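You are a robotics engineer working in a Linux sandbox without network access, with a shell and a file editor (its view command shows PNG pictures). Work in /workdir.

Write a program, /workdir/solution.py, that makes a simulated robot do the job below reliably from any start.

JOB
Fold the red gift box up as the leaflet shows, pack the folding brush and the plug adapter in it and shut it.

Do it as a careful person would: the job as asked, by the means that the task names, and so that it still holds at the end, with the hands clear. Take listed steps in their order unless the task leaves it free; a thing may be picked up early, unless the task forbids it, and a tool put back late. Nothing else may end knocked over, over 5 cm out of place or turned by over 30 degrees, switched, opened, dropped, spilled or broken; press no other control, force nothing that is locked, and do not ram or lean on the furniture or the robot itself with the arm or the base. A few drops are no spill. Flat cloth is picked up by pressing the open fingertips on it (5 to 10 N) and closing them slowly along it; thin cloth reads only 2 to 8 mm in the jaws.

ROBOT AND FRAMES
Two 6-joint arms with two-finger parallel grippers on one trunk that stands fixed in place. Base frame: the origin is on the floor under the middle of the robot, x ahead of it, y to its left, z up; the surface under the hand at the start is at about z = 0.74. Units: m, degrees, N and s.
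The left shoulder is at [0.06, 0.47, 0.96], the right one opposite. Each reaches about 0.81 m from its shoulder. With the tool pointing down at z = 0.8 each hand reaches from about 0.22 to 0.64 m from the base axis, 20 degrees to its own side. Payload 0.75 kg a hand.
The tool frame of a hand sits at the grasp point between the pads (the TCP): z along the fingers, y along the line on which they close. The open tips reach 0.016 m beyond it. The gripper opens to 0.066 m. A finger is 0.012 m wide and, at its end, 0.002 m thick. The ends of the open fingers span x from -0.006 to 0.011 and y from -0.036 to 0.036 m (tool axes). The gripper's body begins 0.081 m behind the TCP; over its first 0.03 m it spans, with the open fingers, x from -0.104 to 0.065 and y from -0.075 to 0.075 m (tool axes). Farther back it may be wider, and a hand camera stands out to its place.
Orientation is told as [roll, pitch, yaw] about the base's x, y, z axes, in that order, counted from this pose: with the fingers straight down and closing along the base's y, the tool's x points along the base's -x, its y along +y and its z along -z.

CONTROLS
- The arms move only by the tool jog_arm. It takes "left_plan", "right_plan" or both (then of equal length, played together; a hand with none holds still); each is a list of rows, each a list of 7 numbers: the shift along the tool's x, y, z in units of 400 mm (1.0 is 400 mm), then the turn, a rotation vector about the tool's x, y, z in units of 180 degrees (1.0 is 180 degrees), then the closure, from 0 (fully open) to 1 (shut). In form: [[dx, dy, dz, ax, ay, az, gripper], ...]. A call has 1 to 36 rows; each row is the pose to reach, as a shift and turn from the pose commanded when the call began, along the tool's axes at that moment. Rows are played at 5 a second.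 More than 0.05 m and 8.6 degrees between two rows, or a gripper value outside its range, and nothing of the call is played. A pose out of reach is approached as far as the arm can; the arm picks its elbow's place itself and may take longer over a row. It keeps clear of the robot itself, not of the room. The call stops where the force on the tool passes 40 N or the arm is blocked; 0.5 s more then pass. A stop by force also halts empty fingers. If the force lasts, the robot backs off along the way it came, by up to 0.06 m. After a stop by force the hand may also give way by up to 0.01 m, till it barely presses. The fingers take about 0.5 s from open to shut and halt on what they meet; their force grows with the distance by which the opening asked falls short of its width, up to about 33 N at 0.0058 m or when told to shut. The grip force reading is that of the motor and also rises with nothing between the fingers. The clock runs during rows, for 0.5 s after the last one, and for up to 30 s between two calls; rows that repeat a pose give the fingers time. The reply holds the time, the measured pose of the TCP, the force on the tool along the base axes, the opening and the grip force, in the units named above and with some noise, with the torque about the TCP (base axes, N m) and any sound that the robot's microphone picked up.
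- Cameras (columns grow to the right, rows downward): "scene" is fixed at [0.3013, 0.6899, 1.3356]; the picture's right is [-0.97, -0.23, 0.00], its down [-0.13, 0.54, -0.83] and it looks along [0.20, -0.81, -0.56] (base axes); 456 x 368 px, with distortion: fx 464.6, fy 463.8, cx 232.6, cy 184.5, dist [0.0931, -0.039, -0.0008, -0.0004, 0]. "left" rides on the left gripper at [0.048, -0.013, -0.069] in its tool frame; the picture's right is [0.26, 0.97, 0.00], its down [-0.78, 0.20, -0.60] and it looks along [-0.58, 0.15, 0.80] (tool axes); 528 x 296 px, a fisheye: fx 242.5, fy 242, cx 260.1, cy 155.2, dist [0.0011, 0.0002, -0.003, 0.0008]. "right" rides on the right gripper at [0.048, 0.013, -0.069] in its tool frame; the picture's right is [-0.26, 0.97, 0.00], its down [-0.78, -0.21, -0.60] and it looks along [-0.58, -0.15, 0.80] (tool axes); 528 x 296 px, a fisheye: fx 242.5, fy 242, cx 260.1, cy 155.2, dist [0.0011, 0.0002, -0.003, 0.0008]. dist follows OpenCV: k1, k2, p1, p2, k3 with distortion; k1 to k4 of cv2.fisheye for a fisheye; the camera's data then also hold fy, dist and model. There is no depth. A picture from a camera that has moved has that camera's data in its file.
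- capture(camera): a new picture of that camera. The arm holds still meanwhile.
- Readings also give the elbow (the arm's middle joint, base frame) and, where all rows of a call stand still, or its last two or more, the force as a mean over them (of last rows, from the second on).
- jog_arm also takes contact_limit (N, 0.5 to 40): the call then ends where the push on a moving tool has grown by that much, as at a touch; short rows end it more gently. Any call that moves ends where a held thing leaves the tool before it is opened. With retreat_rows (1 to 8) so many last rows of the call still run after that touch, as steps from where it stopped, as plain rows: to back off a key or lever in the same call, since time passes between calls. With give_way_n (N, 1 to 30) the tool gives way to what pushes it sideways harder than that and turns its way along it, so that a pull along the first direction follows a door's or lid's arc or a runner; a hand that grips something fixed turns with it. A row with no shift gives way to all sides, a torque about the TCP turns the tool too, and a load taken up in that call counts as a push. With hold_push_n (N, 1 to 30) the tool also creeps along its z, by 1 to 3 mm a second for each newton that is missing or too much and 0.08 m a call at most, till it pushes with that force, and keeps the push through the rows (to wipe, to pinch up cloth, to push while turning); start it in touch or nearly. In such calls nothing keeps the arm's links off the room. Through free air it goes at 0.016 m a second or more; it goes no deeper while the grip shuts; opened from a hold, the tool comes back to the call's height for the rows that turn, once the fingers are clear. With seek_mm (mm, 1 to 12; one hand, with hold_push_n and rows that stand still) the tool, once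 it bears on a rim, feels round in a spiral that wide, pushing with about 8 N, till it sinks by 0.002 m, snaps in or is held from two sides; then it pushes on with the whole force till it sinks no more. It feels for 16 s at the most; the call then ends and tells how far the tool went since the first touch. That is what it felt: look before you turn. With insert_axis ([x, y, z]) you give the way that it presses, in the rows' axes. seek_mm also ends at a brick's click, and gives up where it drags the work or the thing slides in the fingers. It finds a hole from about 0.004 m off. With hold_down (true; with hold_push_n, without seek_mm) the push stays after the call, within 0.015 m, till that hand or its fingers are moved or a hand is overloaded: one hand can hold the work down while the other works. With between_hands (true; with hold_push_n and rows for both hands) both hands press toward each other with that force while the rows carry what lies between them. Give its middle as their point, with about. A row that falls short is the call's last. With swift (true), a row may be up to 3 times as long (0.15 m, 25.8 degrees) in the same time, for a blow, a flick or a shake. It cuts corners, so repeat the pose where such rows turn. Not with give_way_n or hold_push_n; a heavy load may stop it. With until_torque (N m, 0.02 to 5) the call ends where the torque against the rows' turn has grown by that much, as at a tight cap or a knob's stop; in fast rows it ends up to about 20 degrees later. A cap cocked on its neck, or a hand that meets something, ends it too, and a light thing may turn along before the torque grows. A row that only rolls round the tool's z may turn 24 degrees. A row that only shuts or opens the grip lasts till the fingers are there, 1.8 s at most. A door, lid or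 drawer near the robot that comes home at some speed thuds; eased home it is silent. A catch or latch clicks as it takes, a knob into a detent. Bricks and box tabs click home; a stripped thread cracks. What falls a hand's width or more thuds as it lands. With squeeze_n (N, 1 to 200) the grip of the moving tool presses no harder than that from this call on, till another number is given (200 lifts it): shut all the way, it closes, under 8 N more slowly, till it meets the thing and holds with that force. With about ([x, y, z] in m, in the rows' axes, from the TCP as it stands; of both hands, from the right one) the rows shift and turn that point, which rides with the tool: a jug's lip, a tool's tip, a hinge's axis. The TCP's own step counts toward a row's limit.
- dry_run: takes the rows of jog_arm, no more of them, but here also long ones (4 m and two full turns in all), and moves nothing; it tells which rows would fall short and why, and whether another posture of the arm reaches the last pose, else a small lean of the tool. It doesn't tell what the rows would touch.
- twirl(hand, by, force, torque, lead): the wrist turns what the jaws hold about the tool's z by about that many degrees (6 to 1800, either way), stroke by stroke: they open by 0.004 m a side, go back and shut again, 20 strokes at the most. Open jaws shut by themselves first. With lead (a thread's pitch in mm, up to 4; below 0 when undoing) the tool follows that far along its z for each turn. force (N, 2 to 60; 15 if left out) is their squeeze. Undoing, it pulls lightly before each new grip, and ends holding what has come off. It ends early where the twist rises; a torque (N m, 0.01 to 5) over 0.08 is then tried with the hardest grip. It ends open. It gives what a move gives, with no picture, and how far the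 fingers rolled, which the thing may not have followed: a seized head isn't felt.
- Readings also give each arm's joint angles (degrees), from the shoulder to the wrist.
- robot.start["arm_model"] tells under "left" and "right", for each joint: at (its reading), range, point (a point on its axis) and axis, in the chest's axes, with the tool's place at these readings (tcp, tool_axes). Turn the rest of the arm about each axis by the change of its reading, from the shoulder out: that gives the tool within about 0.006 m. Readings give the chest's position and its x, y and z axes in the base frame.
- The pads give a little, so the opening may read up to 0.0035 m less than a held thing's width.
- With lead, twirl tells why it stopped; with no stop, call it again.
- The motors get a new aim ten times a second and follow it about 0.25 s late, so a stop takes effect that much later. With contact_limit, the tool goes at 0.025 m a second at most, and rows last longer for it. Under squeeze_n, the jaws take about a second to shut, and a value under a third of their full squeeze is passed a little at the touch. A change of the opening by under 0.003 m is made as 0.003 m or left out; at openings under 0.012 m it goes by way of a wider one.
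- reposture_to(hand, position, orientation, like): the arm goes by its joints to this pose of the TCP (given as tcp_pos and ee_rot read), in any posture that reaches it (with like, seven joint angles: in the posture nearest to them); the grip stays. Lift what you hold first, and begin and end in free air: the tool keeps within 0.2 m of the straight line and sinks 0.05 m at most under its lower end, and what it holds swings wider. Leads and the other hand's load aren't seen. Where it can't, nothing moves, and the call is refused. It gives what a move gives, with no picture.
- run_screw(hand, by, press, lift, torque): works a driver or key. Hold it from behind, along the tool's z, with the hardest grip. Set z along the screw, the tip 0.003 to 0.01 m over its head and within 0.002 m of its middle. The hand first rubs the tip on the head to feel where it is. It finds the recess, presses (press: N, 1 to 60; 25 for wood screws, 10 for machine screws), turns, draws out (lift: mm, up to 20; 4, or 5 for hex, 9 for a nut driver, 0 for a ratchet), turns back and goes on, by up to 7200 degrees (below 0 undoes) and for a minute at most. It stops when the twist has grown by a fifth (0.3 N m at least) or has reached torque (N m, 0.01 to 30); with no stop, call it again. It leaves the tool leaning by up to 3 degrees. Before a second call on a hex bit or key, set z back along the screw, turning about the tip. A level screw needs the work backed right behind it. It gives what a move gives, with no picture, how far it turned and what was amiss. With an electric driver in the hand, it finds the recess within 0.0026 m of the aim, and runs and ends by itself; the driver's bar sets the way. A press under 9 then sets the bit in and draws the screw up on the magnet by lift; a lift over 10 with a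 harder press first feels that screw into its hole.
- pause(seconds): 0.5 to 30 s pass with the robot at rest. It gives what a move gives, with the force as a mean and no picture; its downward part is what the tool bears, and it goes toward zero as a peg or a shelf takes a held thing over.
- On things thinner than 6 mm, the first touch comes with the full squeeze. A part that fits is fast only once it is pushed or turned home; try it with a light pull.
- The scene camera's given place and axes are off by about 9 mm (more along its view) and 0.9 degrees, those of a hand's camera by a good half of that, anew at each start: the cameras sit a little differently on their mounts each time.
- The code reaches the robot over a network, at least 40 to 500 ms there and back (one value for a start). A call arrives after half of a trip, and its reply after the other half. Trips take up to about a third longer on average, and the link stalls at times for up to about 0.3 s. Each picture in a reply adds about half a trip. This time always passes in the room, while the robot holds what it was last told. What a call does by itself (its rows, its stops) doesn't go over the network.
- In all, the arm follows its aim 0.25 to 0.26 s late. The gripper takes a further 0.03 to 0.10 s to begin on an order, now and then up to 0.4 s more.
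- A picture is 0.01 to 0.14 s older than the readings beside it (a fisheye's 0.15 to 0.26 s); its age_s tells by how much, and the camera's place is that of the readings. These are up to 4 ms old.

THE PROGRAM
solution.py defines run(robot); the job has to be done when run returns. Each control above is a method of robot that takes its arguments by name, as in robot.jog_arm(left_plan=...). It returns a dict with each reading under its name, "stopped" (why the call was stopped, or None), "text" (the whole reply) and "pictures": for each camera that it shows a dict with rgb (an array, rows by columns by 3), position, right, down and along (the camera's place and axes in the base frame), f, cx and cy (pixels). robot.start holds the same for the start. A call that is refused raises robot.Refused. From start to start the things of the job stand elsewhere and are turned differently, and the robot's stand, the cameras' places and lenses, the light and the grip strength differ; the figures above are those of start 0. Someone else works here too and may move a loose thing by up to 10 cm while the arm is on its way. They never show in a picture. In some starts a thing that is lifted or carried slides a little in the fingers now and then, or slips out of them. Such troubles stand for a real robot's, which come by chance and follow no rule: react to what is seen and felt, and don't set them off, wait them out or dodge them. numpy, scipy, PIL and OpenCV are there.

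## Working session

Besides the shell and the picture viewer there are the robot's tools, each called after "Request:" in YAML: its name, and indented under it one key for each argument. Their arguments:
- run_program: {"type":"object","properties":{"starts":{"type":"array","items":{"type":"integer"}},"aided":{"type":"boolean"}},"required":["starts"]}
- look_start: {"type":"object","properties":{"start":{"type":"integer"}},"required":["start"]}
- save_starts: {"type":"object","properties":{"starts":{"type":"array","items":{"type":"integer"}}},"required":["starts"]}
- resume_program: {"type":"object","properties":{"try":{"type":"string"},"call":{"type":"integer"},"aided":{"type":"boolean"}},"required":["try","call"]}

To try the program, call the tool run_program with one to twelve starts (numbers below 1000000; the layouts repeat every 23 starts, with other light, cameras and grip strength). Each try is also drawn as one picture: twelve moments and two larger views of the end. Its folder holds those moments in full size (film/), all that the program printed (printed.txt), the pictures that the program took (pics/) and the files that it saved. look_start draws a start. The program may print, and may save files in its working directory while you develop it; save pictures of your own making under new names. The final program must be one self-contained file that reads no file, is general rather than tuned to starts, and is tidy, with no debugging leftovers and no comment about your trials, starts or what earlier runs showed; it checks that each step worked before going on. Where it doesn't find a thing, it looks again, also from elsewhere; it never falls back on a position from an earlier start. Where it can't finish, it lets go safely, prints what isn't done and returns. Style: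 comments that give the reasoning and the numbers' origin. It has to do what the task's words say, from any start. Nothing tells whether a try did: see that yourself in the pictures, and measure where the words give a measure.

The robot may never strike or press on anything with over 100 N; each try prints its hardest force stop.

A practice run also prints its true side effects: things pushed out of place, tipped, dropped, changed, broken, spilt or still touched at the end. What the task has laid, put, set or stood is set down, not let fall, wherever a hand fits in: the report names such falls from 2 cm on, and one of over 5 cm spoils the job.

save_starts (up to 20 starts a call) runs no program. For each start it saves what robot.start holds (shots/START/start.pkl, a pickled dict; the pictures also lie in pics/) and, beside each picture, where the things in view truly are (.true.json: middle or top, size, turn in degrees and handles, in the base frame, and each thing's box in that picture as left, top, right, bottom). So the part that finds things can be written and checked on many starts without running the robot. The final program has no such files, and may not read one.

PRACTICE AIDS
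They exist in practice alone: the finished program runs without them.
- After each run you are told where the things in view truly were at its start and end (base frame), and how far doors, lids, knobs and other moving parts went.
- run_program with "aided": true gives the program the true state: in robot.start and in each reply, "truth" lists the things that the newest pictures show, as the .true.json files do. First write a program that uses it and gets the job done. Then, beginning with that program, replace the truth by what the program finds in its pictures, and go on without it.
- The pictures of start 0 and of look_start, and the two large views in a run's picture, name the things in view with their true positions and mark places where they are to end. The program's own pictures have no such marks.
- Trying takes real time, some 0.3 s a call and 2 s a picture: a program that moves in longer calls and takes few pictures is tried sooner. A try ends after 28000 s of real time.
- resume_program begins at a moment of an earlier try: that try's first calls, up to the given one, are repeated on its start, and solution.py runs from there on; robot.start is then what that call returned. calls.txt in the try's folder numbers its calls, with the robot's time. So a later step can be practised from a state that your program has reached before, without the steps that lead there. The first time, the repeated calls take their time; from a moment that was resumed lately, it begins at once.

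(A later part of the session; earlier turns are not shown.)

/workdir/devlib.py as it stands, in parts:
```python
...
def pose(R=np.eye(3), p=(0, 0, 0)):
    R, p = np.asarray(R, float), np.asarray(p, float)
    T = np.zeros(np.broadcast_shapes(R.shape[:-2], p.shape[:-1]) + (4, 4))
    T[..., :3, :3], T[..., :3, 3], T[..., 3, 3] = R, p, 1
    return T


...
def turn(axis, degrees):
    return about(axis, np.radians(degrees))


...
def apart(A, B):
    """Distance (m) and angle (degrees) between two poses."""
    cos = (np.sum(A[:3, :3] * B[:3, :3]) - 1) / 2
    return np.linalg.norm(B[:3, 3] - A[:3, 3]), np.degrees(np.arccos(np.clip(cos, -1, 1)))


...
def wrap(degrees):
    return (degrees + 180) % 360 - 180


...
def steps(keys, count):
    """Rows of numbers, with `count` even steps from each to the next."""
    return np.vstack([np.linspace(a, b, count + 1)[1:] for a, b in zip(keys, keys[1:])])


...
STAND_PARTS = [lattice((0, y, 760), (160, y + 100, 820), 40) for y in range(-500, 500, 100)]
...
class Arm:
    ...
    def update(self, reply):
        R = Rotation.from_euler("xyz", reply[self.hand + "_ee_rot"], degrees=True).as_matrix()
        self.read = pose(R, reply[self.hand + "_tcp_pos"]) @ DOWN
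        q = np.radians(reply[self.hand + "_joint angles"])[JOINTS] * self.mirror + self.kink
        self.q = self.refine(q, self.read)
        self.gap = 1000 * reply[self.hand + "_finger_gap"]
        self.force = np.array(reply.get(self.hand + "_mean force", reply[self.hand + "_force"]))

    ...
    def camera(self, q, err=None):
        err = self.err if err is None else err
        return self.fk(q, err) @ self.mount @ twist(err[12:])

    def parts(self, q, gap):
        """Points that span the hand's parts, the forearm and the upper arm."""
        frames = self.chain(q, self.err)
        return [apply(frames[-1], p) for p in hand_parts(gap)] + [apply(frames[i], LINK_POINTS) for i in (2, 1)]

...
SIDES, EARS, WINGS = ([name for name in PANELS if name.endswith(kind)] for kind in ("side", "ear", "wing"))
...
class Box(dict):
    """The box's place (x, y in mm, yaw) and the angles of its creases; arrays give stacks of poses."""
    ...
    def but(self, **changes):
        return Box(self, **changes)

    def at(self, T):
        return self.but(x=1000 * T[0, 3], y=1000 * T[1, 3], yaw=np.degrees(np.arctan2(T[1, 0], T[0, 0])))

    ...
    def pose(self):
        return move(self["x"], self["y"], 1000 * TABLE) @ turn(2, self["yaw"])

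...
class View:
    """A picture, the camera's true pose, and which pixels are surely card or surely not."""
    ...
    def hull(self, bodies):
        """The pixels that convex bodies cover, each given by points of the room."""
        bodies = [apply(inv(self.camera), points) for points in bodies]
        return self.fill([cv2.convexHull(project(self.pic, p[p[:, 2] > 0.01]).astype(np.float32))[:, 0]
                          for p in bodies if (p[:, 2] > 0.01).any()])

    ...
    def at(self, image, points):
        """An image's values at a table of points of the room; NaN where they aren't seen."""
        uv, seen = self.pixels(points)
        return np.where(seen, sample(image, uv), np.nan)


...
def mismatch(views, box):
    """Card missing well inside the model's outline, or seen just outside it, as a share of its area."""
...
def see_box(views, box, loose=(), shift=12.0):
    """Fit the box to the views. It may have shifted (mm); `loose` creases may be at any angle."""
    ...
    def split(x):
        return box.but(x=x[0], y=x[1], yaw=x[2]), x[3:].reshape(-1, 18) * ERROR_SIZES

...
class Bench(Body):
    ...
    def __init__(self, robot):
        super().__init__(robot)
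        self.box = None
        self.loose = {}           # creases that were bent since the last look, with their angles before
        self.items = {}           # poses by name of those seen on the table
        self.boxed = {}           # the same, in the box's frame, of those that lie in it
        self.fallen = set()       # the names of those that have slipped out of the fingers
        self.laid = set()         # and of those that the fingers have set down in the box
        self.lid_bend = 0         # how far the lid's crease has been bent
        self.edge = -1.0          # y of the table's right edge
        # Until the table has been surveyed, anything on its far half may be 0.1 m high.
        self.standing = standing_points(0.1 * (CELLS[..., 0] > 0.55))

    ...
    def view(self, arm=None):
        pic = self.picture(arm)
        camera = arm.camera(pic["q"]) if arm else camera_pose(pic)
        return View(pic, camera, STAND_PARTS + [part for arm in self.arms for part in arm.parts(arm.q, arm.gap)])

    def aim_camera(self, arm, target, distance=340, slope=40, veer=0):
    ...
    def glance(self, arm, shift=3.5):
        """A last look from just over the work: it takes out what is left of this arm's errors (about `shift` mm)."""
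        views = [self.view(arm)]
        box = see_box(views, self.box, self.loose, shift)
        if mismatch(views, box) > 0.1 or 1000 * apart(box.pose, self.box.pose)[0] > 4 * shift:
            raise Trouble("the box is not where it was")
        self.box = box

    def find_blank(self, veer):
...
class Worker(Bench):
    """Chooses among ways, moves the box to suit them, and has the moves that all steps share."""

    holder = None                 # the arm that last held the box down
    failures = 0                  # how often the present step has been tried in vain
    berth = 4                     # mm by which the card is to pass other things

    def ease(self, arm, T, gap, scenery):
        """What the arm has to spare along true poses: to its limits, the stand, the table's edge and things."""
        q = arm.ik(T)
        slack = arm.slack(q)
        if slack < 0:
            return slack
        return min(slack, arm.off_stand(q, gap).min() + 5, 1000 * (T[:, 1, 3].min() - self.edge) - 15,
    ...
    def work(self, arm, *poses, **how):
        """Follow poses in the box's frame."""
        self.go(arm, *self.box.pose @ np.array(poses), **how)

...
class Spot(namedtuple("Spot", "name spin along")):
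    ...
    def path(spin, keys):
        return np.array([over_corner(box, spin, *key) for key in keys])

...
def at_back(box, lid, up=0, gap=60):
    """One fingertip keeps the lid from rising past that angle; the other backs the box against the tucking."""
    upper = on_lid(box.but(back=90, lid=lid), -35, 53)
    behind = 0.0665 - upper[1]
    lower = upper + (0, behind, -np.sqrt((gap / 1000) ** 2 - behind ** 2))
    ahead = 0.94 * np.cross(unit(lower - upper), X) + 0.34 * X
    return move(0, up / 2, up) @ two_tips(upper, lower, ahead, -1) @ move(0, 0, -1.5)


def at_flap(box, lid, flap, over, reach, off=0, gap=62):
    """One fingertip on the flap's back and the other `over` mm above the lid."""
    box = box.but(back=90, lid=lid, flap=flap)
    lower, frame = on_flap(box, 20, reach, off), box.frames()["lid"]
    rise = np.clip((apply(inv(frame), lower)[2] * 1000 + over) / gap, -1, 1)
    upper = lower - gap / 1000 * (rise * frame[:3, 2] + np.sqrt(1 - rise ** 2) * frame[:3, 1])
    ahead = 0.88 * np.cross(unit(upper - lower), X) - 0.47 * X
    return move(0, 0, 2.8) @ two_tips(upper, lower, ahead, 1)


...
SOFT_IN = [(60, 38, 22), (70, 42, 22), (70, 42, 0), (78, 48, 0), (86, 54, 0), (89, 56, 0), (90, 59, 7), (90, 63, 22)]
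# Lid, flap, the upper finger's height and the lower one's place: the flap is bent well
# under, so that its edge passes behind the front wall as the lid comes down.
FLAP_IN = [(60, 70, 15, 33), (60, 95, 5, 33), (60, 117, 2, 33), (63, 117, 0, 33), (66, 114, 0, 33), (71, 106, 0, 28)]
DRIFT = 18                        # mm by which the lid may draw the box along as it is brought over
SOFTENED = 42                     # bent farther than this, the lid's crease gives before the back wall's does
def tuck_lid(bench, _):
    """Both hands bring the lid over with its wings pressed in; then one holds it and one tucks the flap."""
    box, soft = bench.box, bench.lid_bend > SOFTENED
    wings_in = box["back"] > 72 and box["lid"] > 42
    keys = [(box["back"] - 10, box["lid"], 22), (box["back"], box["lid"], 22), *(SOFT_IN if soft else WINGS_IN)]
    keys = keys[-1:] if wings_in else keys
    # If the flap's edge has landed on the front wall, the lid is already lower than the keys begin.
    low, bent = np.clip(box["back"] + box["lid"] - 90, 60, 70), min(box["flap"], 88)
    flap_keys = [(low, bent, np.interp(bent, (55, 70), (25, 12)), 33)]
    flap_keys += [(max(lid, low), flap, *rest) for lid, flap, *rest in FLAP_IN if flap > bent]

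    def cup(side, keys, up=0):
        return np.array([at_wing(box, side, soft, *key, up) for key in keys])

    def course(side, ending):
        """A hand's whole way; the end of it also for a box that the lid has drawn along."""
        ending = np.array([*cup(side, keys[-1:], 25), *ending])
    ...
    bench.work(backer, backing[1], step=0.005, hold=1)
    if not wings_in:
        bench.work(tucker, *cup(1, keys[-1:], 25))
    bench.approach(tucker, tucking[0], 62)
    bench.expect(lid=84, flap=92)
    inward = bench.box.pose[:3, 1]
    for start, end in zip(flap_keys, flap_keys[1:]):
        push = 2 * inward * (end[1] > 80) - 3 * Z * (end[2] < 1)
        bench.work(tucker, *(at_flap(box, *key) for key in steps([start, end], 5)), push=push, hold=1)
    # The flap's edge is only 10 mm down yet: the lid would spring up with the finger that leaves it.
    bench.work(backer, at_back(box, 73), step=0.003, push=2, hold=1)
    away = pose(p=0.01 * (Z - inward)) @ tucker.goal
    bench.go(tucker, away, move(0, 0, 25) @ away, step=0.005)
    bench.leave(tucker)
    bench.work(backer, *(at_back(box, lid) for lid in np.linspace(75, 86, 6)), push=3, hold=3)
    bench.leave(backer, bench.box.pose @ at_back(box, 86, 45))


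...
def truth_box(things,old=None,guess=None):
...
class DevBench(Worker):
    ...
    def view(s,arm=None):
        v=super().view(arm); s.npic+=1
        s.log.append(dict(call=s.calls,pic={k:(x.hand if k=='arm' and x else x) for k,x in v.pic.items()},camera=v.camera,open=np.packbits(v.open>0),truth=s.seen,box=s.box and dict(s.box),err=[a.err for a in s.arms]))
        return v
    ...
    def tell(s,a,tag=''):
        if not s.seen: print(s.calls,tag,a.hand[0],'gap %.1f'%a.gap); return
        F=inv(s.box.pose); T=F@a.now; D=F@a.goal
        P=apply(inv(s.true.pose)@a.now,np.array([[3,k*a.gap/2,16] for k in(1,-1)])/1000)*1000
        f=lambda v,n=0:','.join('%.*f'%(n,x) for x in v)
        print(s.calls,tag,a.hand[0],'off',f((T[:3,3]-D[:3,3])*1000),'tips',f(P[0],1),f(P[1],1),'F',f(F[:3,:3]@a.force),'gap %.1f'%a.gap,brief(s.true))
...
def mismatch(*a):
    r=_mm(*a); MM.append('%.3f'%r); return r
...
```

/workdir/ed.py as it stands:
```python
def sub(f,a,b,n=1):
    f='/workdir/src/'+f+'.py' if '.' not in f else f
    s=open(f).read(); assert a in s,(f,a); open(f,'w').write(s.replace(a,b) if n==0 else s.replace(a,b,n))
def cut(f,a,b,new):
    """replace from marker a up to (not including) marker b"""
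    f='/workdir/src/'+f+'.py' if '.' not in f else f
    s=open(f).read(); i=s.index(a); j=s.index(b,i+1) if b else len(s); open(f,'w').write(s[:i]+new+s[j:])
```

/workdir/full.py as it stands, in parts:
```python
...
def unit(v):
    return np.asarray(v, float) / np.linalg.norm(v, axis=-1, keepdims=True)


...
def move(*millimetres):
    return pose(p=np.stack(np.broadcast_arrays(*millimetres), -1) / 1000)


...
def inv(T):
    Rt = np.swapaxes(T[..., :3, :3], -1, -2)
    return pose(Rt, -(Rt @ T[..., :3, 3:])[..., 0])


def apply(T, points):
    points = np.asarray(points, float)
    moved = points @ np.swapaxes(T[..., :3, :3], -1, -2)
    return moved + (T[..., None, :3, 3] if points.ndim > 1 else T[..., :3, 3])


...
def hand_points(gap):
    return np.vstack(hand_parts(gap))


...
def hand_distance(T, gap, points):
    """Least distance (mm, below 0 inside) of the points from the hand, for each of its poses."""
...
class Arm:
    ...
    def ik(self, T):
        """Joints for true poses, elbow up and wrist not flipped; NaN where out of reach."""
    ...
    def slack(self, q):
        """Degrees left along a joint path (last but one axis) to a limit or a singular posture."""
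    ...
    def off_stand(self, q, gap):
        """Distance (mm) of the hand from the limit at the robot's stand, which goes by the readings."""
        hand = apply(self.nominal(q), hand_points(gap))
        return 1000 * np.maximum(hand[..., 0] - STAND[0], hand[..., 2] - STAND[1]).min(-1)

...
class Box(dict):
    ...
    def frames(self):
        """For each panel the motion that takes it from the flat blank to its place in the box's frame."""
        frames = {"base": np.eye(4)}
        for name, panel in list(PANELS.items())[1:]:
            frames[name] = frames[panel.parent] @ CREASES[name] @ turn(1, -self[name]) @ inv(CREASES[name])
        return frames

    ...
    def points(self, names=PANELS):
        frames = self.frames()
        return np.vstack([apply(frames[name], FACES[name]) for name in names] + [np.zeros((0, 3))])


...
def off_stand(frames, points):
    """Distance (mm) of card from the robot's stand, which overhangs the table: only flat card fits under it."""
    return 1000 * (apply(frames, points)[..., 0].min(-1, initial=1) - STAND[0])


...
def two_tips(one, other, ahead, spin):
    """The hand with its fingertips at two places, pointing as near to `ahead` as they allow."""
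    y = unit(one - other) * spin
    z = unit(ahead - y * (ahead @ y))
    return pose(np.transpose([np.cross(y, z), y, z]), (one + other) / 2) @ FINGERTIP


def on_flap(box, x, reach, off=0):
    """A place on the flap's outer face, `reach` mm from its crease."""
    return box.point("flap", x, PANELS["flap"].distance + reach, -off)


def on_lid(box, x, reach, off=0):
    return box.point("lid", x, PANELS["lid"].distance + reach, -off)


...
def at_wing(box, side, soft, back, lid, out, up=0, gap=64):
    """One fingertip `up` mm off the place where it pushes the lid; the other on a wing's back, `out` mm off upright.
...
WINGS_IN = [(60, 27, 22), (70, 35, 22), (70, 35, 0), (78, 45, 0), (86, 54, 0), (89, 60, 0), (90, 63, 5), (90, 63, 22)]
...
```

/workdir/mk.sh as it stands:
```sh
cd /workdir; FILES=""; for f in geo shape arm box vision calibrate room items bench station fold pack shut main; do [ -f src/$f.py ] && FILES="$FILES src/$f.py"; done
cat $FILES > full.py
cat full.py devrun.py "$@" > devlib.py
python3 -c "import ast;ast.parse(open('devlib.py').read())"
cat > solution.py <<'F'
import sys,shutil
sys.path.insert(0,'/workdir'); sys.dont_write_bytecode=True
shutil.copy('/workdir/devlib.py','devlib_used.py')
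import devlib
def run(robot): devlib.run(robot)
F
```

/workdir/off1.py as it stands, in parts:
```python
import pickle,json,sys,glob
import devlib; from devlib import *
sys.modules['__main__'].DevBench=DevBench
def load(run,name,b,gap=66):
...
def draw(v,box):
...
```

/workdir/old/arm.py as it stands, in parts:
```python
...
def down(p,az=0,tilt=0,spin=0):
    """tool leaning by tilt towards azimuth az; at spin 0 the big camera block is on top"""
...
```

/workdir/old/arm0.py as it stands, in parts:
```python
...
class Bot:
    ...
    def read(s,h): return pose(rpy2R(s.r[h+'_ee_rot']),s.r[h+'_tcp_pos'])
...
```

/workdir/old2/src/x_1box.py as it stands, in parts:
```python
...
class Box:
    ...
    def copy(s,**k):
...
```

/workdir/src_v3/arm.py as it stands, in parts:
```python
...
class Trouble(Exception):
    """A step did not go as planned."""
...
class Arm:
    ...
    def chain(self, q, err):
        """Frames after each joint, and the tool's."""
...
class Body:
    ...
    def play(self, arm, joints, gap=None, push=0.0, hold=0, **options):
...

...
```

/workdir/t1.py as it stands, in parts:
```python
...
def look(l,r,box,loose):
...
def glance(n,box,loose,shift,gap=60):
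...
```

View /workdir/t.png

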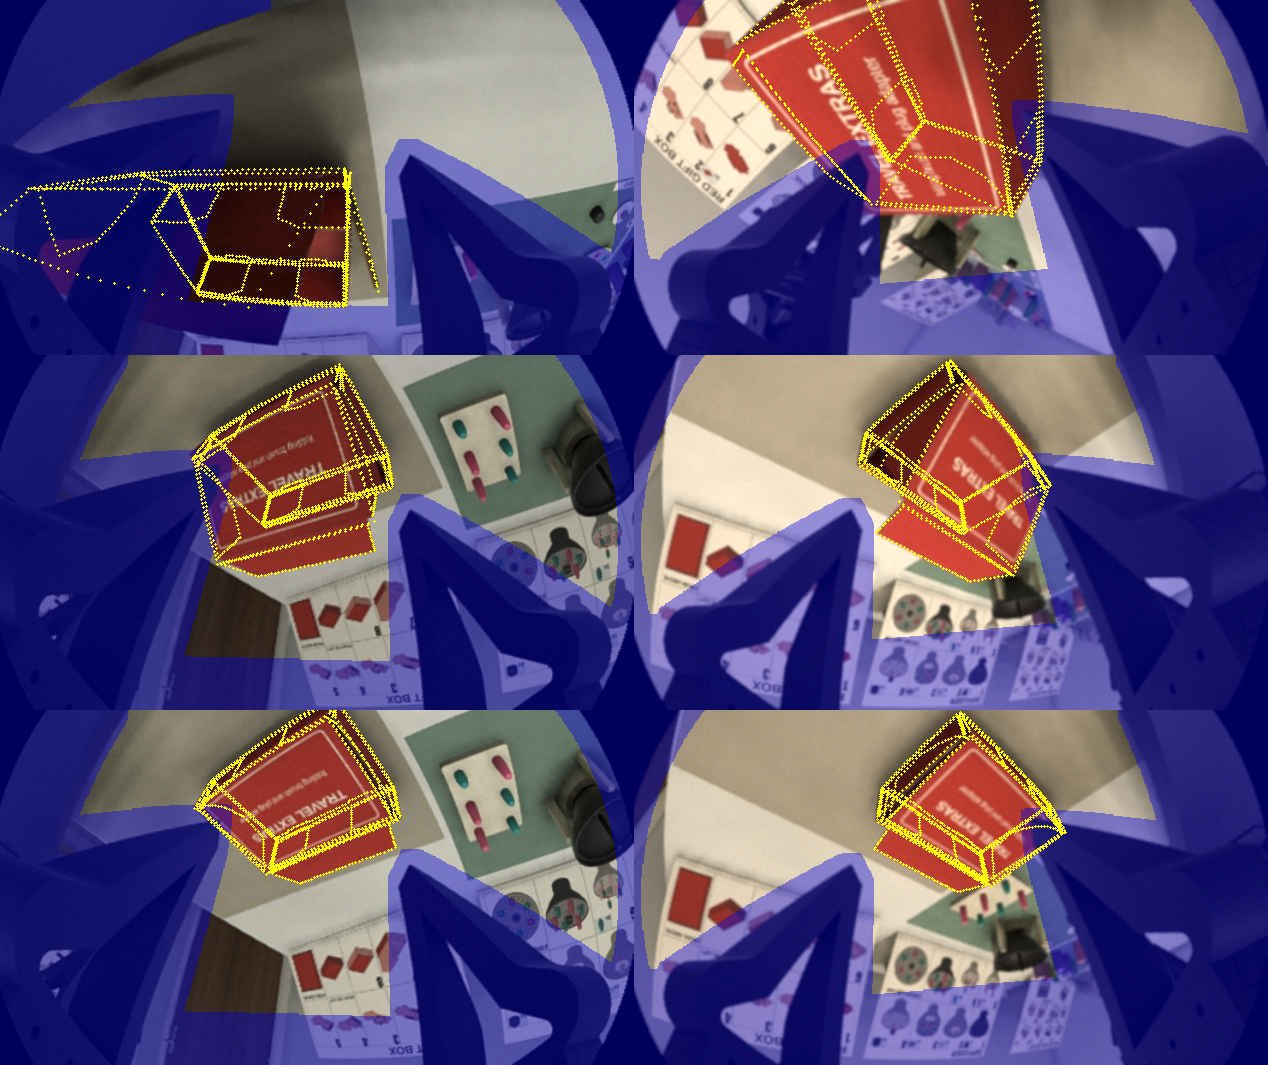

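```bash
cd /workdir && cat > t2.py <<'E'
exec(open('t1.py').read().split('box=look(823')[0])
for fl in (45,50,54,58):
  for ld in (14,18):
    box=look(823,824,b.box.but(x=387,y=69,yaw=80,flap=fl,lid=ld),[])
    box=glance('828_left',box,{},3.5,64)
    box=box.but(back=90,lid=63,left_wing=90,right_wing=90); lo=['back','lid']+WINGS
    box=glance('847_right',box,lo,7.2)
E
python t2.py; cat > solution.py <<'F'
import sys,pickle,glob
sys.path.insert(0,'/workdir'); sys.dont_write_bytecode=True
from devlib import *
import devlib
def run(robot):
    b=pickle.load(open(glob.glob('/workdir/runs/124_start253012/ck_s10*')[0],'rb')); b.robot=robot
    b.box=b.box.but(x=390,y=68,yaw=80,back=90,lid=63); b._tb=None; b._old=b.box
    for a in b.arms: a.update(robot.start); a.aim=a.q
    b.view(); 
    for a in b.arms: b.view(a); b.tell(a)
F
```

```text
look 823 0.002 (385 68 80.0) back=42 lid=14 flap=45 RW=73 LW=72
glance 828_left 0.010 (385 68 80.2) back=42 lid=14 flap=45 RW=73 LW=72
glance 847_right 0.028 (393 67 81.7) back=91 lid=62 flap=45 RW=90 LW=88
look 823 0.002 (385 68 80.0) back=42 lid=14 flap=45 RW=73 LW=72
glance 828_left 0.007 (385 67 79.6) back=42 lid=14 flap=45 RW=73 LW=72
glance 847_right 0.028 (393 67 81.7) back=90 lid=62 flap=45 RW=90 LW=88
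look 823 0.002 (385 68 80.0) back=42 lid=13 flap=50 RW=73 LW=72
glance 828_left 0.010 (385 68 80.1) back=42 lid=13 flap=50 RW=73 LW=72
glance 847_right 0.028 (393 67 81.8) back=91 lid=62 flap=50 RW=90 LW=88
look 823 0.002 (385 68 80.0) back=42 lid=14 flap=50 RW=73 LW=72
glance 828_left 0.010 (384 68 80.2) back=42 lid=14 flap=50 RW=73 LW=72
glance 847_right 0.028 (393 66 81.7) back=90 lid=62 flap=50 RW=90 LW=89
look 823 0.002 (385 68 80.0) back=42 lid=13 flap=54 RW=73 LW=72
glance 828_left 0.009 (385 68 80.1) back=42 lid=13 flap=54 RW=73 LW=72
glance 847_right 0.028 (393 67 81.8) back=90 lid=62 flap=54 RW=90 LW=88
look 823 0.002 (384 68 80.0) back=42 lid=14 flap=54 RW=73 LW=72
glance 828_left 0.010 (384 68 80.3) back=42 lid=14 flap=54 RW=73 LW=72
glance 847_right 0.028 (393 67 81.8) back=91 lid=62 flap=54 RW=90 LW=88
look 823 0.002 (385 68 80.0) back=42 lid=13 flap=58 RW=72 LW=72
glance 828_left 0.011 (385 68 80.4) back=42 lid=13 flap=58 RW=72 LW=72
glance 847_right 0.028 (393 67 81.8) back=91 lid=62 flap=58 RW=90 LW=88
look 823 0.002 (385 68 79.9) back=42 lid=14 flap=58 RW=73 LW=72
glance 828_left 0.009 (385 68 80.1) back=42 lid=14 flap=58 RW=73 LW=72
glance 847_right 0.028 (393 67 81.8) back=91 lid=62 flap=58 RW=90 LW=88
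```

Request:
resume_program:
  try: "123_start253012"
  call: 795
  aided: true

```text
start 253012: the program ran to its end; ended at 1679 s after 3 calls; force stops 0; side effects: gift box back is still touched; gift box lid is still touched; gift box flap is still touched; picture: runs/125_start253012/film.png
truly, at the start (base frame, m): red gift box middle [0.303, -0.046, 0.741], turned 10.0 degrees; folding brush middle [0.555, 0.018, 0.75], turned -65.0 degrees; red gift box inside top [0.303, -0.045, 0.743], turned 10.0 degrees; plug adapter middle [0.511, -0.109, 0.751], turned 166.0 degrees; red gift box right lid wing middle [0.377, 0.158, 0.741], turned to 0.0 degrees (shut 90.0, open 0.0); red gift box lid middle [0.271, 0.136, 0.741], turned to -0.0 degrees (shut 90.0, open 0.0); red gift box back wall middle [0.287, 0.048, 0.741], turned to -0.0 degrees (shut 90.0, open 0.0); red gift box lid flap middle [0.257, 0.22, 0.741], turned to -0.0 degrees (shut 90.0, open 0.0); red gift box right back ear middle [0.406, 0.065, 0.741], turned to 0.0 degrees (shut 90.0, open 0.0); short finger middle [0.465, 0.245, 0.76], turned -90.0 degrees; red gift box front wall middle [0.319, -0.14, 0.741], turned to -0.0 degrees (shut 90.0, open 0.0); red gift box wall top middle [0.325, -0.172, 0.741], turned to -0.0 degrees (shut 90.0, open 0.0); red gift box inner wall middle [0.33, -0.203, 0.741], turned to -0.0 degrees (shut 90.0, open 0.0); red gift box left lid wing middle [0.164, 0.121, 0.741], turned to 0.0 degrees (shut 90.0, open 0.0); long finger middle [0.465, 0.295, 0.766], turned -90.0 degrees; long finger middle [0.515, 0.245, 0.766], turned -90.0 degrees
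truly, at the end (base frame, m): red gift box middle [0.398, 0.066, 0.741], turned 84.0 degrees; red gift box lid flap middle [0.449, 0.061, 0.823], turned to 96.5 degrees (shut 90.0, open 0.0); red gift box lid middle [0.386, 0.067, 0.822], turned to 69.6 degrees (shut 90.0, open 0.0); red gift box left back ear middle [0.328, 0.01, 0.77], turned to 89.5 degrees (shut 90.0, open 0.0); red gift box wall top middle [0.461, 0.06, 0.799], turned to 81.3 degrees (shut 90.0, open 0.0); red gift box back wall middle [0.33, 0.072, 0.77], turned to 87.8 degrees (shut 90.0, open 0.0); red gift box inner wall middle [0.457, 0.06, 0.771], turned to 97.9 degrees (shut 90.0, open 0.0); red gift box left lid wing middle [0.388, -0.022, 0.804], turned to 87.7 degrees (shut 90.0, open 0.0); red gift box front wall middle [0.464, 0.059, 0.77], turned to 89.5 degrees (shut 90.0, open 0.0); red gift box left side middle [0.389, -0.026, 0.77], turned to 89.2 degrees (shut 90.0, open 0.0); red gift box right side middle [0.406, 0.157, 0.77], turned to 89.1 degrees (shut 90.0, open 0.0); short finger middle [0.465, 0.245, 0.76], turned -90.0 degrees; long finger middle [0.515, 0.245, 0.766], turned -90.0 degrees; long finger middle [0.565, 0.245, 0.766], turned -90.0 degrees; long finger middle [0.465, 0.295, 0.766], turned -90.0 degrees; short finger middle [0.515, 0.295, 0.76], turned -90.0 degrees
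truly, parts that move: red gift box right lid wing turns from 90 (shut) to 0 (open) degrees: 0 at the start, 0 to 126 on the way, 87.6 at the end; red gift box lid turns from 90 (shut) to 0 (open) degrees: -0 at the start, -1.6 to 69.6 on the way, 69.6 at the end; red gift box back wall turns from 90 (shut) to 0 (open) degrees: -0 at the start, -1.2 to 90.4 on the way, 87.8 at the end; red gift box lid flap turns from 90 (shut) to 0 (open) degrees: -0 at the start, -4.1 to 96.7 on the way, 96.5 at the end; red gift box right back ear turns from 90 (shut) to 0 (open) degrees: 0 at the start, -20.1 to 149.4 on the way, 90 at the end; red gift box front wall turns from 90 (shut) to 0 (open) degrees: -0 at the start, -0.4 to 90.5 on the way, 89.5 at the end; red gift box wall top turns from 90 (shut) to 0 (open) degrees: -0 at the start, -0.2 to 98.4 on the way, 81.3 at the end; red gift box inner wall turns from 90 (shut) to 0 (open) degrees: -0 at the start, -0 to 100.2 on the way, 97.9 at the end
788  l off 0,0,0 tips 19.9,16.7,85.7 16.0,-46.4,75.5 F 5,6,7 gap 64.1 (397 66 84.5) back=88 lid=70 flap=96 RW=88 LW=88
789  r off 0,0,0 tips -31.9,78.0,44.6 -33.9,31.9,82.6 F -1,2,2 gap 59.8 (398 66 84.5) back=88 lid=70 flap=96 RW~88 LW=88
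```

```bash
cd /workdir && cat > t3.py <<'E'
from off1 import *
b=pickle.load(open(glob.glob('runs/124_start253012/ck_s10*')[0],'rb'))
L=pickle.load(open('runs/124_start253012/log.pkl','rb'))
e=[x for x in L if x['call']==835][0]
v=View(e['pic'],e['camera']); v.open=np.unpackbits(e['open'])[:v.open.size].reshape(v.open.shape).astype(float)
w=load('123_start253012','847_right',b,60)
print(v.camera[:3,3]*1000,w.camera[:3,3]*1000)
B=b.box.but(back=90,lid=60,left_wing=88,right_wing=88,flap=55)
cv2.imwrite('t.png',np.vstack([np.hstack([draw(v,B.but(x=386,y=70,yaw=79.7)),draw(w,B.but(x=385,y=68,yaw=80))]),np.hstack([cv2.resize(x.pic['rgb'][...,::-1],None,fx=1.2,fy=1.2) for x in (v,w)])]))
E
python t3.py; ls -d runs/1[01]*/log.pkl runs/12*/log.pkl | cut -d/ -f2 | cut -d_ -f1 | uniq -c | tr '\n' ' '
```

```text
[256.9 -21.3 881.6] [252.2 -23.4 882.1]
      1 103       1 104       1 105       6 106      10 107       1 108       1 109       1 110       1 115       1 116       2 118       1 119       1 120       8 121       3 124 
```

View /workdir/t.png

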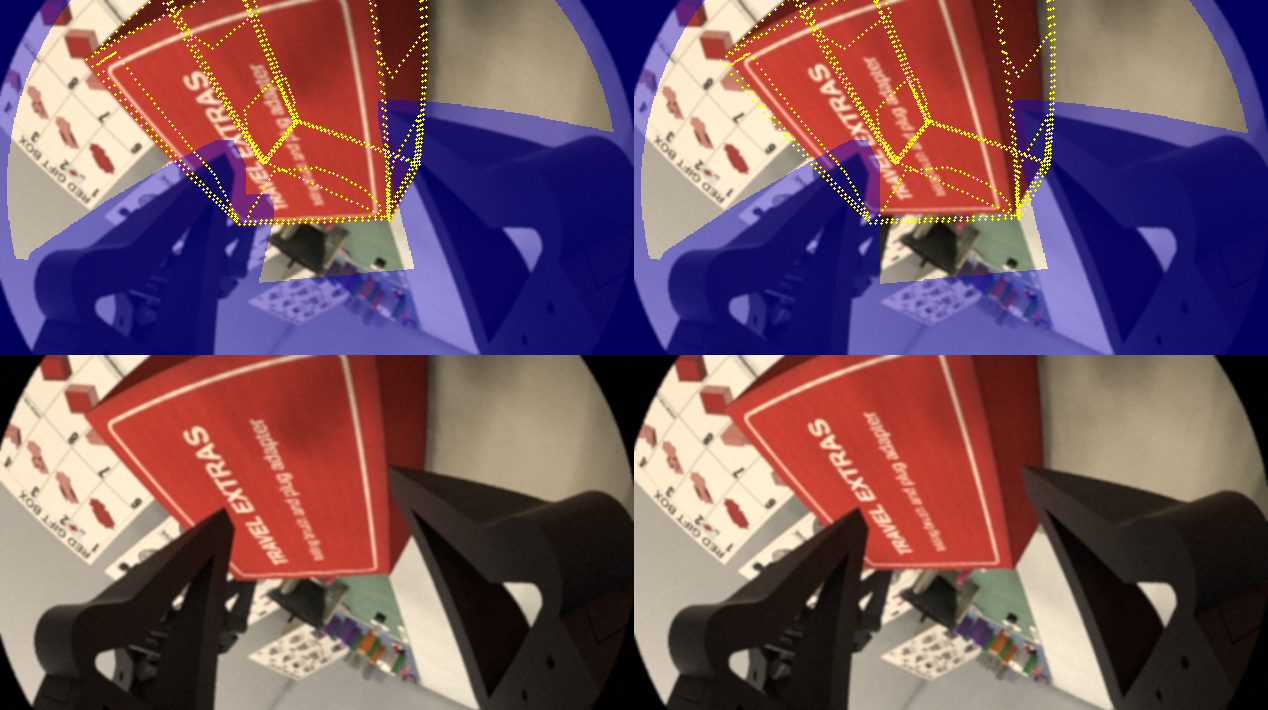

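```bash
cd /workdir && cp full.py solution.py; cat > t4.py <<'E'
from off1 import *
b=pickle.load(open(glob.glob('runs/124_start253012/ck_s10*')[0],'rb'))
box=b.box
def at_back(box, lid, up=0, gap=60,x=-35,lean=.34,reach=53):
    upper = on_lid(box.but(back=90, lid=lid), x, reach)
    behind = 0.0665 - upper[1]
    lower = upper + (0, behind, -np.sqrt((gap / 1000) ** 2 - behind ** 2))
    ahead = np.sqrt(1-lean**2) * np.cross(unit(lower - upper), X) + lean * X
    return move(0, up / 2, up) @ two_tips(upper, lower, ahead, -1) @ move(0, 0, -1.5)
def at_flap(box, lid, flap, over, reach, gap=62, off=0,x=20,lean=.47):
    box = box.but(back=90, lid=lid, flap=flap)
    lower, frame = on_flap(box, x, reach, off), box.frames()["lid"]
    rise = np.clip((apply(inv(frame), lower)[2] * 1000 + over) / gap, -1, 1)
    upper = lower - gap / 1000 * (rise * frame[:3, 2] + np.sqrt(1 - rise ** 2) * frame[:3, 1])
    ahead = np.sqrt(1-lean**2) * np.cross(unit(upper - lower), X) - lean * X
    return move(0, 0, 2.8) @ two_tips(upper, lower, ahead, 1)
OLD=[(60,54,25,33,62),(60, 70, 15, 33,62), (60, 95, 5, 33,62), (60, 117, 2, 33,62), (63, 117, 0, 33,62), (66, 114, 0, 33,62), (71, 106, 0, 28,62)]
NEW=[(60,54,25,33,62),(60, 70, 15, 33,62), (60, 95, 5, 33,62), (60, 117, 2, 33,56),(60,130,1,33,42), (63, 127, 0, 33,42), (66, 123, 0, 33,42), (71, 115, 0, 28,42)]
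def clear(keys,xb,xt,lb=.34,lt=.47,reach=53):
    B=at_back(box,62,x=xb,lean=lb,reach=reach); P=apply(B,hand_points(60))
    return [round(float(hand_distance(at_flap(box,*k,x=xt,lean=lt),k[4],P))) for k in keys]
def region(keys,xb,xt,lb=.34,lt=.47,reach=53):
    x,y,yaw=np.array(list(product(range(300,460,15),range(-100,200,20),range(40,140,10)))).T
    F=box.but(x=x,y=y,yaw=yaw).pose
    T=np.array([at_flap(box,*k,x=xt,lean=lt) for k in keys]); B=np.array([at_back(box,62,30,x=xb,lean=lb,reach=reach),at_back(box,62,x=xb,lean=lb,reach=reach),at_back(box,86,x=xb,lean=lb,reach=reach)])
    def course(side,end):
        cup=np.array([at_wing(box,side,False,*k) for k in [(35,14,22),(45,14,22),*WINGS_IN]])
        end=np.array([at_wing(box,side,False,*WINGS_IN[-1],25),*end]); return np.array([*cup,*end,*move(0,-18,0)@end[::-1]])
    l,r=b.arms; s=np.minimum(l.slack(l.ik(F[:,None]@course(1,T))),r.slack(r.ik(F[:,None]@course(-1,B))))
    st=off_stand(F,box.points()[(box.points()[:,2]>.008)&(box.points()[:,2]<.105)]); s=np.where(st>0,s,-99)
    k=s.argmax(); return (s>8).sum(),round(s.max(),1),x[k],y[k],yaw[k]
if __name__=='__main__':
  for K,n in((OLD,'old'),(NEW,'new')):
    for xb,xt in((-35,20),(-25,15),(-18,12),(-12,10),(-8,5)):
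        print(n,xb,xt,clear(K,xb,xt),region(K,xb,xt))
  for k in NEW:
    T=at_flap(box,*k); print(k,'roll %.0f'%np.degrees(np.arctan2(T[1,2],-T[2,2])),apply(T,np.array([[3,s*k[4]/2,16] for s in(1,-1)])/1000)[:,1:].round(3).tolist())
E
python t4.py
```

```text
old -35 20 [67, 57, 47, 44, 43, 43, 44] (np.int64(42), np.float64(23.9), np.int64(360), np.int64(60), np.int64(80))
old -25 15 [59, 47, 35, 30, 29, 29, 30] (np.int64(40), np.float64(23.7), np.int64(360), np.int64(60), np.int64(80))
old -18 12 [55, 42, 28, 20, 19, 19, 21] (np.int64(42), np.float64(23.4), np.int64(360), np.int64(80), np.int64(80))
old -12 10 [52, 39, 24, 13, 12, 12, 15] (np.int64(41), np.float64(23.4), np.int64(360), np.int64(80), np.int64(80))
old -8 5 [50, 36, 21, 7, 4, 5, 11] (np.int64(38), np.float64(23.4), np.int64(360), np.int64(80), np.int64(80))
new -35 20 [67, 57, 47, 45, 48, 48, 50, 52] (np.int64(42), np.float64(23.9), np.int64(360), np.int64(60), np.int64(80))
new -25 15 [59, 47, 35, 32, 35, 35, 38, 40] (np.int64(40), np.float64(23.7), np.int64(360), np.int64(60), np.int64(80))
new -18 12 [55, 42, 28, 23, 28, 28, 31, 34] (np.int64(42), np.float64(23.4), np.int64(360), np.int64(80), np.int64(80))
new -12 10 [52, 39, 24, 17, 23, 23, 26, 30] (np.int64(41), np.float64(23.4), np.int64(360), np.int64(80), np.int64(80))
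new -8 5 [50, 36, 21, 13, 19, 20, 23, 28] (np.int64(38), np.float64(23.4), np.int64(360), np.int64(80), np.int64(80))
(60, 54, 25, 33, 62) roll 28 [[-0.016, 0.14], [-0.071, 0.111]]
(60, 70, 15, 33, 62) roll 19 [[-0.008, 0.123], [-0.066, 0.103]]
(60, 95, 5, 33, 62) roll 10 [[0.006, 0.104], [-0.055, 0.094]]
(60, 117, 2, 33, 56) roll 7 [[0.013, 0.097], [-0.043, 0.09]]
(60, 130, 1, 33, 42) roll 13 [[0.005, 0.1], [-0.036, 0.09]]
(63, 127, 0, 33, 42) roll 16 [[0.002, 0.096], [-0.039, 0.085]]
(66, 123, 0, 33, 42) roll 22 [[-0.003, 0.094], [-0.042, 0.079]]
(71, 115, 0, 28, 42) roll 22 [[-0.009, 0.089], [-0.048, 0.074]]
```

```bash
cd /workdir && cat > t5.py <<'E'
from off1 import *
from multiprocessing import Pool
def job(d):
    out=[]
    try:
        L=pickle.load(open(d+'/log.pkl','rb')); b=pickle.load(open(sorted(glob.glob(d+'/ck_s*'))[0],'rb'))
    except Exception as x: return out
    for i,e in enumerate(L):
        if not e['pic']['arm'] or not e['box'] or not e['truth'] or e['call']<130: continue
        if (i and L[i-1]['call']==e['call']-1) or (i+1<len(L) and L[i+1]['call']==e['call']+1): continue
        B=Box(e['box']); T=truth_box(e['truth'],B,B)
        if np.linalg.norm(e['camera'][:3,3]-B.pose[:3,3])>.3 or max([abs(T[n]-B[n]) for n in T.seen if n not in('rim','inner')]+[0])>9: continue
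        arm=b.arms[e['pic']['arm']=='right']; q=e['pic']['q']; P=arm.parts(q,e['pic']['gap'])
        v=View(e['pic'],e['camera']); circle=v.open.copy(); vote=v.vote.copy()
        old=np.unpackbits(e['open'])[:v.open.size].reshape(v.open.shape)
        dl=lambda parts:cv2.dilate(v.hull(parts),np.ones((15,15)))
        new=np.maximum(old,dl(P[2:6])*(1-dl(P[:2]+STAND_PARTS))*circle)
        r=[]
        for o in (old,new):
            v.open=o.astype(float); v.vote=(vote*o).astype(np.float32)
            F=see_box([v],B,(),3.5); r+=[mismatch([v],F),F['x']-T['x'],F['y']-T['y'],wrap(F['yaw']-T['yaw'])]
        out.append(r+[dl(P[5:6]).mean(),e['call']])
    return d,np.array(out)
D=[d for d in sorted(glob.glob('runs/10[67]_*')+glob.glob('runs/124_*')) ]
with Pool(6) as p: R=[r for r in p.map(job,D) if len(r) and len(r[1])]
np.set_printoptions(precision=3)
for d,o in R:
    s=lambda a:np.sqrt(((a-np.median(a,0))**2).mean(0))
    print(d[5:],len(o),'mm max %.3f %.3f'%(o[:,0].max(),o[:,4].max()),'sd old',s(o[:,1:4]).round(1),'new',s(o[:,5:8]).round(1),'maxdiff %.1f'%np.abs(o[:,1:3]-o[:,5:7]).max(),'bracket %.2f'%o[:,8].max())
E
nproc; timeout 550 python t5.py
```

```text
2
106_start1 30 mm max 1.000 1.000 sd old [1.3 1.  0.2] new [1.1 0.9 0.2] maxdiff 2.0 bracket 0.20
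106_start2 30 mm max 1.000 1.000 sd old [1.4 0.8 0.2] new [1.4 0.8 0.2] maxdiff 1.3 bracket 0.01
106_start26 30 mm max 0.021 0.021 sd old [0.9 1.  0.2] new [0.9 1.3 0.2] maxdiff 2.3 bracket 0.00
106_start33 31 mm max 1.000 1.000 sd old [2.  1.1 0.2] new [1.9 1.4 0.4] maxdiff 3.1 bracket 0.14
106_start39 30 mm max 1.000 1.000 sd old [1.  1.1 0.2] new [1.1 1.2 0.2] maxdiff 1.5 bracket 0.06
106_start8 37 mm max 1.000 1.000 sd old [1.4 1.2 0.4] new [1.5 1.2 0.4] maxdiff 4.4 bracket 0.00
107_start23 31 mm max 1.000 1.000 sd old [1.8 0.9 0.2] new [1.7 1.1 0.2] maxdiff 4.4 bracket 0.07
107_start27 35 mm max 1.000 1.000 sd old [1.4 0.9 0.2] new [1.4 0.9 0.2] maxdiff 1.6 bracket 0.12
107_start28 30 mm max 1.000 1.000 sd old [1.2 1.  0.2] new [1.1 1.  0.2] maxdiff 3.4 bracket 0.05
107_start29 29 mm max 0.043 0.043 sd old [1.  1.2 0.2] new [1.  1.1 0.2] maxdiff 1.2 bracket 0.11
107_start30 36 mm max 1.000 1.000 sd old [1.1 1.  0.2] new [1.1 1.  0.2] maxdiff 1.1 bracket 0.00
107_start32 32 mm max 1.000 1.000 sd old [1.7 1.  0.2] new [1.6 1.1 0.2] maxdiff 2.1 bracket 0.14
107_start34 30 mm max 1.000 1.000 sd old [0.7 1.2 0.1] new [0.7 1.2 0.1] maxdiff 0.5 bracket 0.00
107_start35 39 mm max 1.000 1.000 sd old [1.1 0.7 0.2] new [1.1 1.2 0.2] maxdiff 5.2 bracket 0.09
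107_start36 30 mm max 0.025 0.037 sd old [1.3 1.1 0.2] new [1.4 1.1 0.3] maxdiff 2.5 bracket 0.13
107_start37 31 mm max 0.033 0.054 sd old [1.4 0.7 0.2] new [1.2 1.2 0.2] maxdiff 4.4 bracket 0.11
124_start253012 43 mm max 1.000 1.000 sd old [1.5 0.6 0.1] new [1.5 1.  0.2] maxdiff 3.9 bracket 0.15
124_start299014 65 mm max 1.000 1.000 sd old [3.9 1.9 0.8] new [3.9 1.9 0.4] maxdiff 2.7 bracket 0.75
124_start460021 37 mm max 1.000 1.000 sd old [0.9 1.5 0.3] new [1.  1.5 0.3] maxdiff 1.7 bracket 0.00
```

```bash
cd /workdir && python - <<'E'
from ed import *
sub('bench','''        return View(pic, camera, STAND_PARTS + [part for arm in self.arms for part in arm.parts(arm.q, arm.gap)])
''','''        # Of its own arm, a camera has only the fingers and their rail before it.
        parts = [part for each in self.arms for part in each.parts(each.q, each.gap)[:3 if each is arm else None]]
        return View(pic, camera, STAND_PARTS + parts)
''')
sub('bench','''        if mismatch(views, box) > 0.1 or 1000 * apart(box.pose, self.box.pose)[0] > 4 * shift:
            raise Trouble("the box is not where it was")
        self.box = box
''','''        if mismatch(views, box) < 0.1 and 1000 * apart(box.pose, self.box.pose)[0] < 4 * shift:
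            self.box = box
        elif self.failures < 3:   # once three full looks have found it in between, they count for more
            raise Trouble("the box is not where it was")
''')
sub('bench','''        self.lid_bend = 0         # how far the lid's crease has been bent
''','''        self.lid_bend = 0         # how far the lid's crease has been bent
        self.failures = 0         # how often the present step has been tried in vain
''')
sub('station','''    failures = 0                  # how often the present step has been tried in vain
''','')
sub('shut','upper = on_lid(box.but(back=90, lid=lid), -35, 53)','upper = on_lid(box.but(back=90, lid=lid), -ASIDE, 53)')
sub('shut','def at_flap(box, lid, flap, over, reach, off=0, gap=62):','def at_flap(box, lid, flap, over, reach, gap, off=0):')
sub('shut','on_flap(box, 20, reach, off)','on_flap(box, ASIDE, reach, off)')
sub('shut','''# Lid, flap, the upper finger's height and the lower one's place: the flap is bent well
# under, so that its edge passes behind the front wall as the lid comes down.
FLAP_IN = [(60, 70, 15, 33), (60, 95, 5, 33), (60, 117, 2, 33), (63, 117, 0, 33), (66, 114, 0, 33), (71, 106, 0, 28)]
''','''# Lid, flap, the upper finger's height, the lower one's place and the opening. The flap's edge meets the
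# front wall with the lid at 67 degrees, and passes behind it if the flap is bent by over 105 then. It is
# led 20 degrees farther, since arm and box give way; the fingers close in to keep the pad off its crease.
FLAP_IN = [(60, 70, 15, 33, 62), (60, 95, 5, 33, 62), (60, 117, 2, 33, 56), (60, 130, 1, 33, 42),
           (63, 127, 0, 33, 42), (66, 123, 0, 33, 42), (71, 115, 0, 28, 42)]
ASIDE = 9                         # mm off the middle for each hand: enough to pass, too little to turn the box
''')
sub('shut','(25, 12)), 33)]','(25, 12)), 33, 62)]')
sub('shut','''        bench.work(tucker, *(at_flap(box, *key) for key in steps([start, end], 5)), push=push, hold=1)
''','''        leg = steps([start, end], 5)
        joints = tucker.ik(bench.box.pose @ np.array([at_flap(box, *key) for key in leg]))
        bench.play(tucker, joints, gap=leg[:, -1], push=push, hold=1)
''')
E
cat > exp.py <<'E'
import json
OPT=json.load(open('/workdir/opt.json'))
_gl=DevBench.glance
def _glance(s,arm,shift=3.5):
    _gl(s,arm,shift)
    if shift>5 and s.failures==0 and OPT.get('err'):
        s.box=s.box.at(s.box.pose@move(*OPT['err'][:2],0)@turn(2,OPT['err'][2])); print('INJECT',OPT['err'])
DevBench.glance=_glance
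def body(b,resumed):
    b.failures=0; chain(b,resumed,10); b.verbose=True; chain(b,True,12)
E
echo '{"err":[0,-4,0]}' > opt.json; sh mk.sh exp.py; cp runs/124_start253012/ck_s10_786.pkl resume.pkl; grep -n "def play" -A3 src/arm.py | head
```

```text
144:    def play_of(self, q):
145-        """How far each joint sags under the links' weight, and the friction band by which it trails.
146-
147-        Masses and bands were fitted to free moves.
--
207:    def play(self, arm, joints, gap=None, push=0.0, hold=0, **options):
208-        self.together([(arm, joints, gap, push)], hold, **options)
209-
210-    def together(self, tracks, hold=0, **options):
```

Request:
resume_program:
  try: "124_start253012"
  call: 786
  aided: true

```text
start 253012: the program ran to its end; ended at 1801 s after 85 calls; force stops 0; side effects: none; picture: runs/126_start253012/film.png
truly, at the start (base frame, m): red gift box middle [0.303, -0.046, 0.741], turned 10.0 degrees; folding brush middle [0.555, 0.018, 0.75], turned -65.0 degrees; red gift box inside top [0.303, -0.045, 0.743], turned 10.0 degrees; plug adapter middle [0.511, -0.109, 0.751], turned 166.0 degrees; red gift box right lid wing middle [0.377, 0.158, 0.741], turned to 0.0 degrees (shut 90.0, open 0.0); red gift box lid middle [0.271, 0.136, 0.741], turned to -0.0 degrees (shut 90.0, open 0.0); red gift box back wall middle [0.287, 0.048, 0.741], turned to -0.0 degrees (shut 90.0, open 0.0); red gift box lid flap middle [0.257, 0.22, 0.741], turned to -0.0 degrees (shut 90.0, open 0.0); red gift box right back ear middle [0.406, 0.065, 0.741], turned to 0.0 degrees (shut 90.0, open 0.0); short finger middle [0.465, 0.245, 0.76], turned -90.0 degrees; red gift box front wall middle [0.319, -0.14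, 0.741], turned to -0.0 degrees (shut 90.0, open 0.0); red gift box wall top middle [0.325, -0.172, 0.741], turned to -0.0 degrees (shut 90.0, open 0.0); red gift box inner wall middle [0.33, -0.203, 0.741], turned to -0.0 degrees (shut 90.0, open 0.0); red gift box left lid wing middle [0.164, 0.121, 0.741], turned to 0.0 degrees (shut 90.0, open 0.0); long finger middle [0.465, 0.295, 0.766], turned -90.0 degrees; long finger middle [0.515, 0.245, 0.766], turned -90.0 degrees
truly, at the end (base frame, m): red gift box left lid wing middle [0.376, -0.018, 0.776], turned to 88.2 degrees (shut 90.0, open 0.0); red gift box left side middle [0.38, -0.022, 0.77], turned to 89.9 degrees (shut 90.0, open 0.0); red gift box right lid wing middle [0.404, 0.156, 0.776], turned to 88.2 degrees (shut 90.0, open 0.0); red gift box left back ear middle [0.322, 0.017, 0.77], turned to 89.5 degrees (shut 90.0, open 0.0); red gift box lid middle [0.387, 0.069, 0.797], turned to 93.4 degrees (shut 90.0, open 0.0); red gift box back wall middle [0.327, 0.079, 0.77], turned to 87.8 degrees (shut 90.0, open 0.0); red gift box right side middle [0.409, 0.159, 0.77], turned to 89.6 degrees (shut 90.0, open 0.0); red gift box wall top middle [0.457, 0.058, 0.799], turned to 81.9 degrees (shut 90.0, open 0.0); short finger middle [0.465, 0.245, 0.76], turned -90.0 degrees; red gift box lid flap middle [0.449, 0.06, 0.772], turned to 86.4 degrees (shut 90.0, open 0.0); red gift box inner wall middle [0.453, 0.059, 0.771], turned to 97.3 degrees (shut 90.0, open 0.0); red gift box front wall middle [0.46, 0.058, 0.77], turned to 89.6 degrees (shut 90.0, open 0.0); long finger middle [0.465, 0.295, 0.766], turned -90.0 degrees; long finger middle [0.515, 0.245, 0.766], turned -90.0 degrees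; short finger middle [0.515, 0.295, 0.76], turned -90.0 degrees; long finger middle [0.565, 0.245, 0.766], turned -90.0 degrees
truly, parts that move: red gift box right lid wing turns from 90 (shut) to 0 (open) degrees: 0 at the start, 0 to 125.9 on the way, 88.2 at the end; red gift box lid turns from 90 (shut) to 0 (open) degrees: -0 at the start, -1.5 to 93.4 on the way, 93.4 at the end; red gift box back wall turns from 90 (shut) to 0 (open) degrees: -0 at the start, -1.1 to 90.4 on the way, 87.8 at the end; red gift box lid flap turns from 90 (shut) to 0 (open) degrees: -0 at the start, -4.3 to 124.8 on the way, 86.4 at the end; red gift box right back ear turns from 90 (shut) to 0 (open) degrees: 0 at the start, -20.2 to 149.3 on the way, 89.5 at the end; red gift box front wall turns from 90 (shut) to 0 (open) degrees: -0 at the start, -0.8 to 90.6 on the way, 89.6 at the end; red gift box wall top turns from 90 (shut) to 0 (open) degrees: -0 at the start, -0.1 to 98.3 on the way, 81.9 at the end; red gift box inner wall turns from 90 (shut) to 0 (open) degrees: -0 at the start, -0 to 109.6 on the way, 97.3 at the end
```

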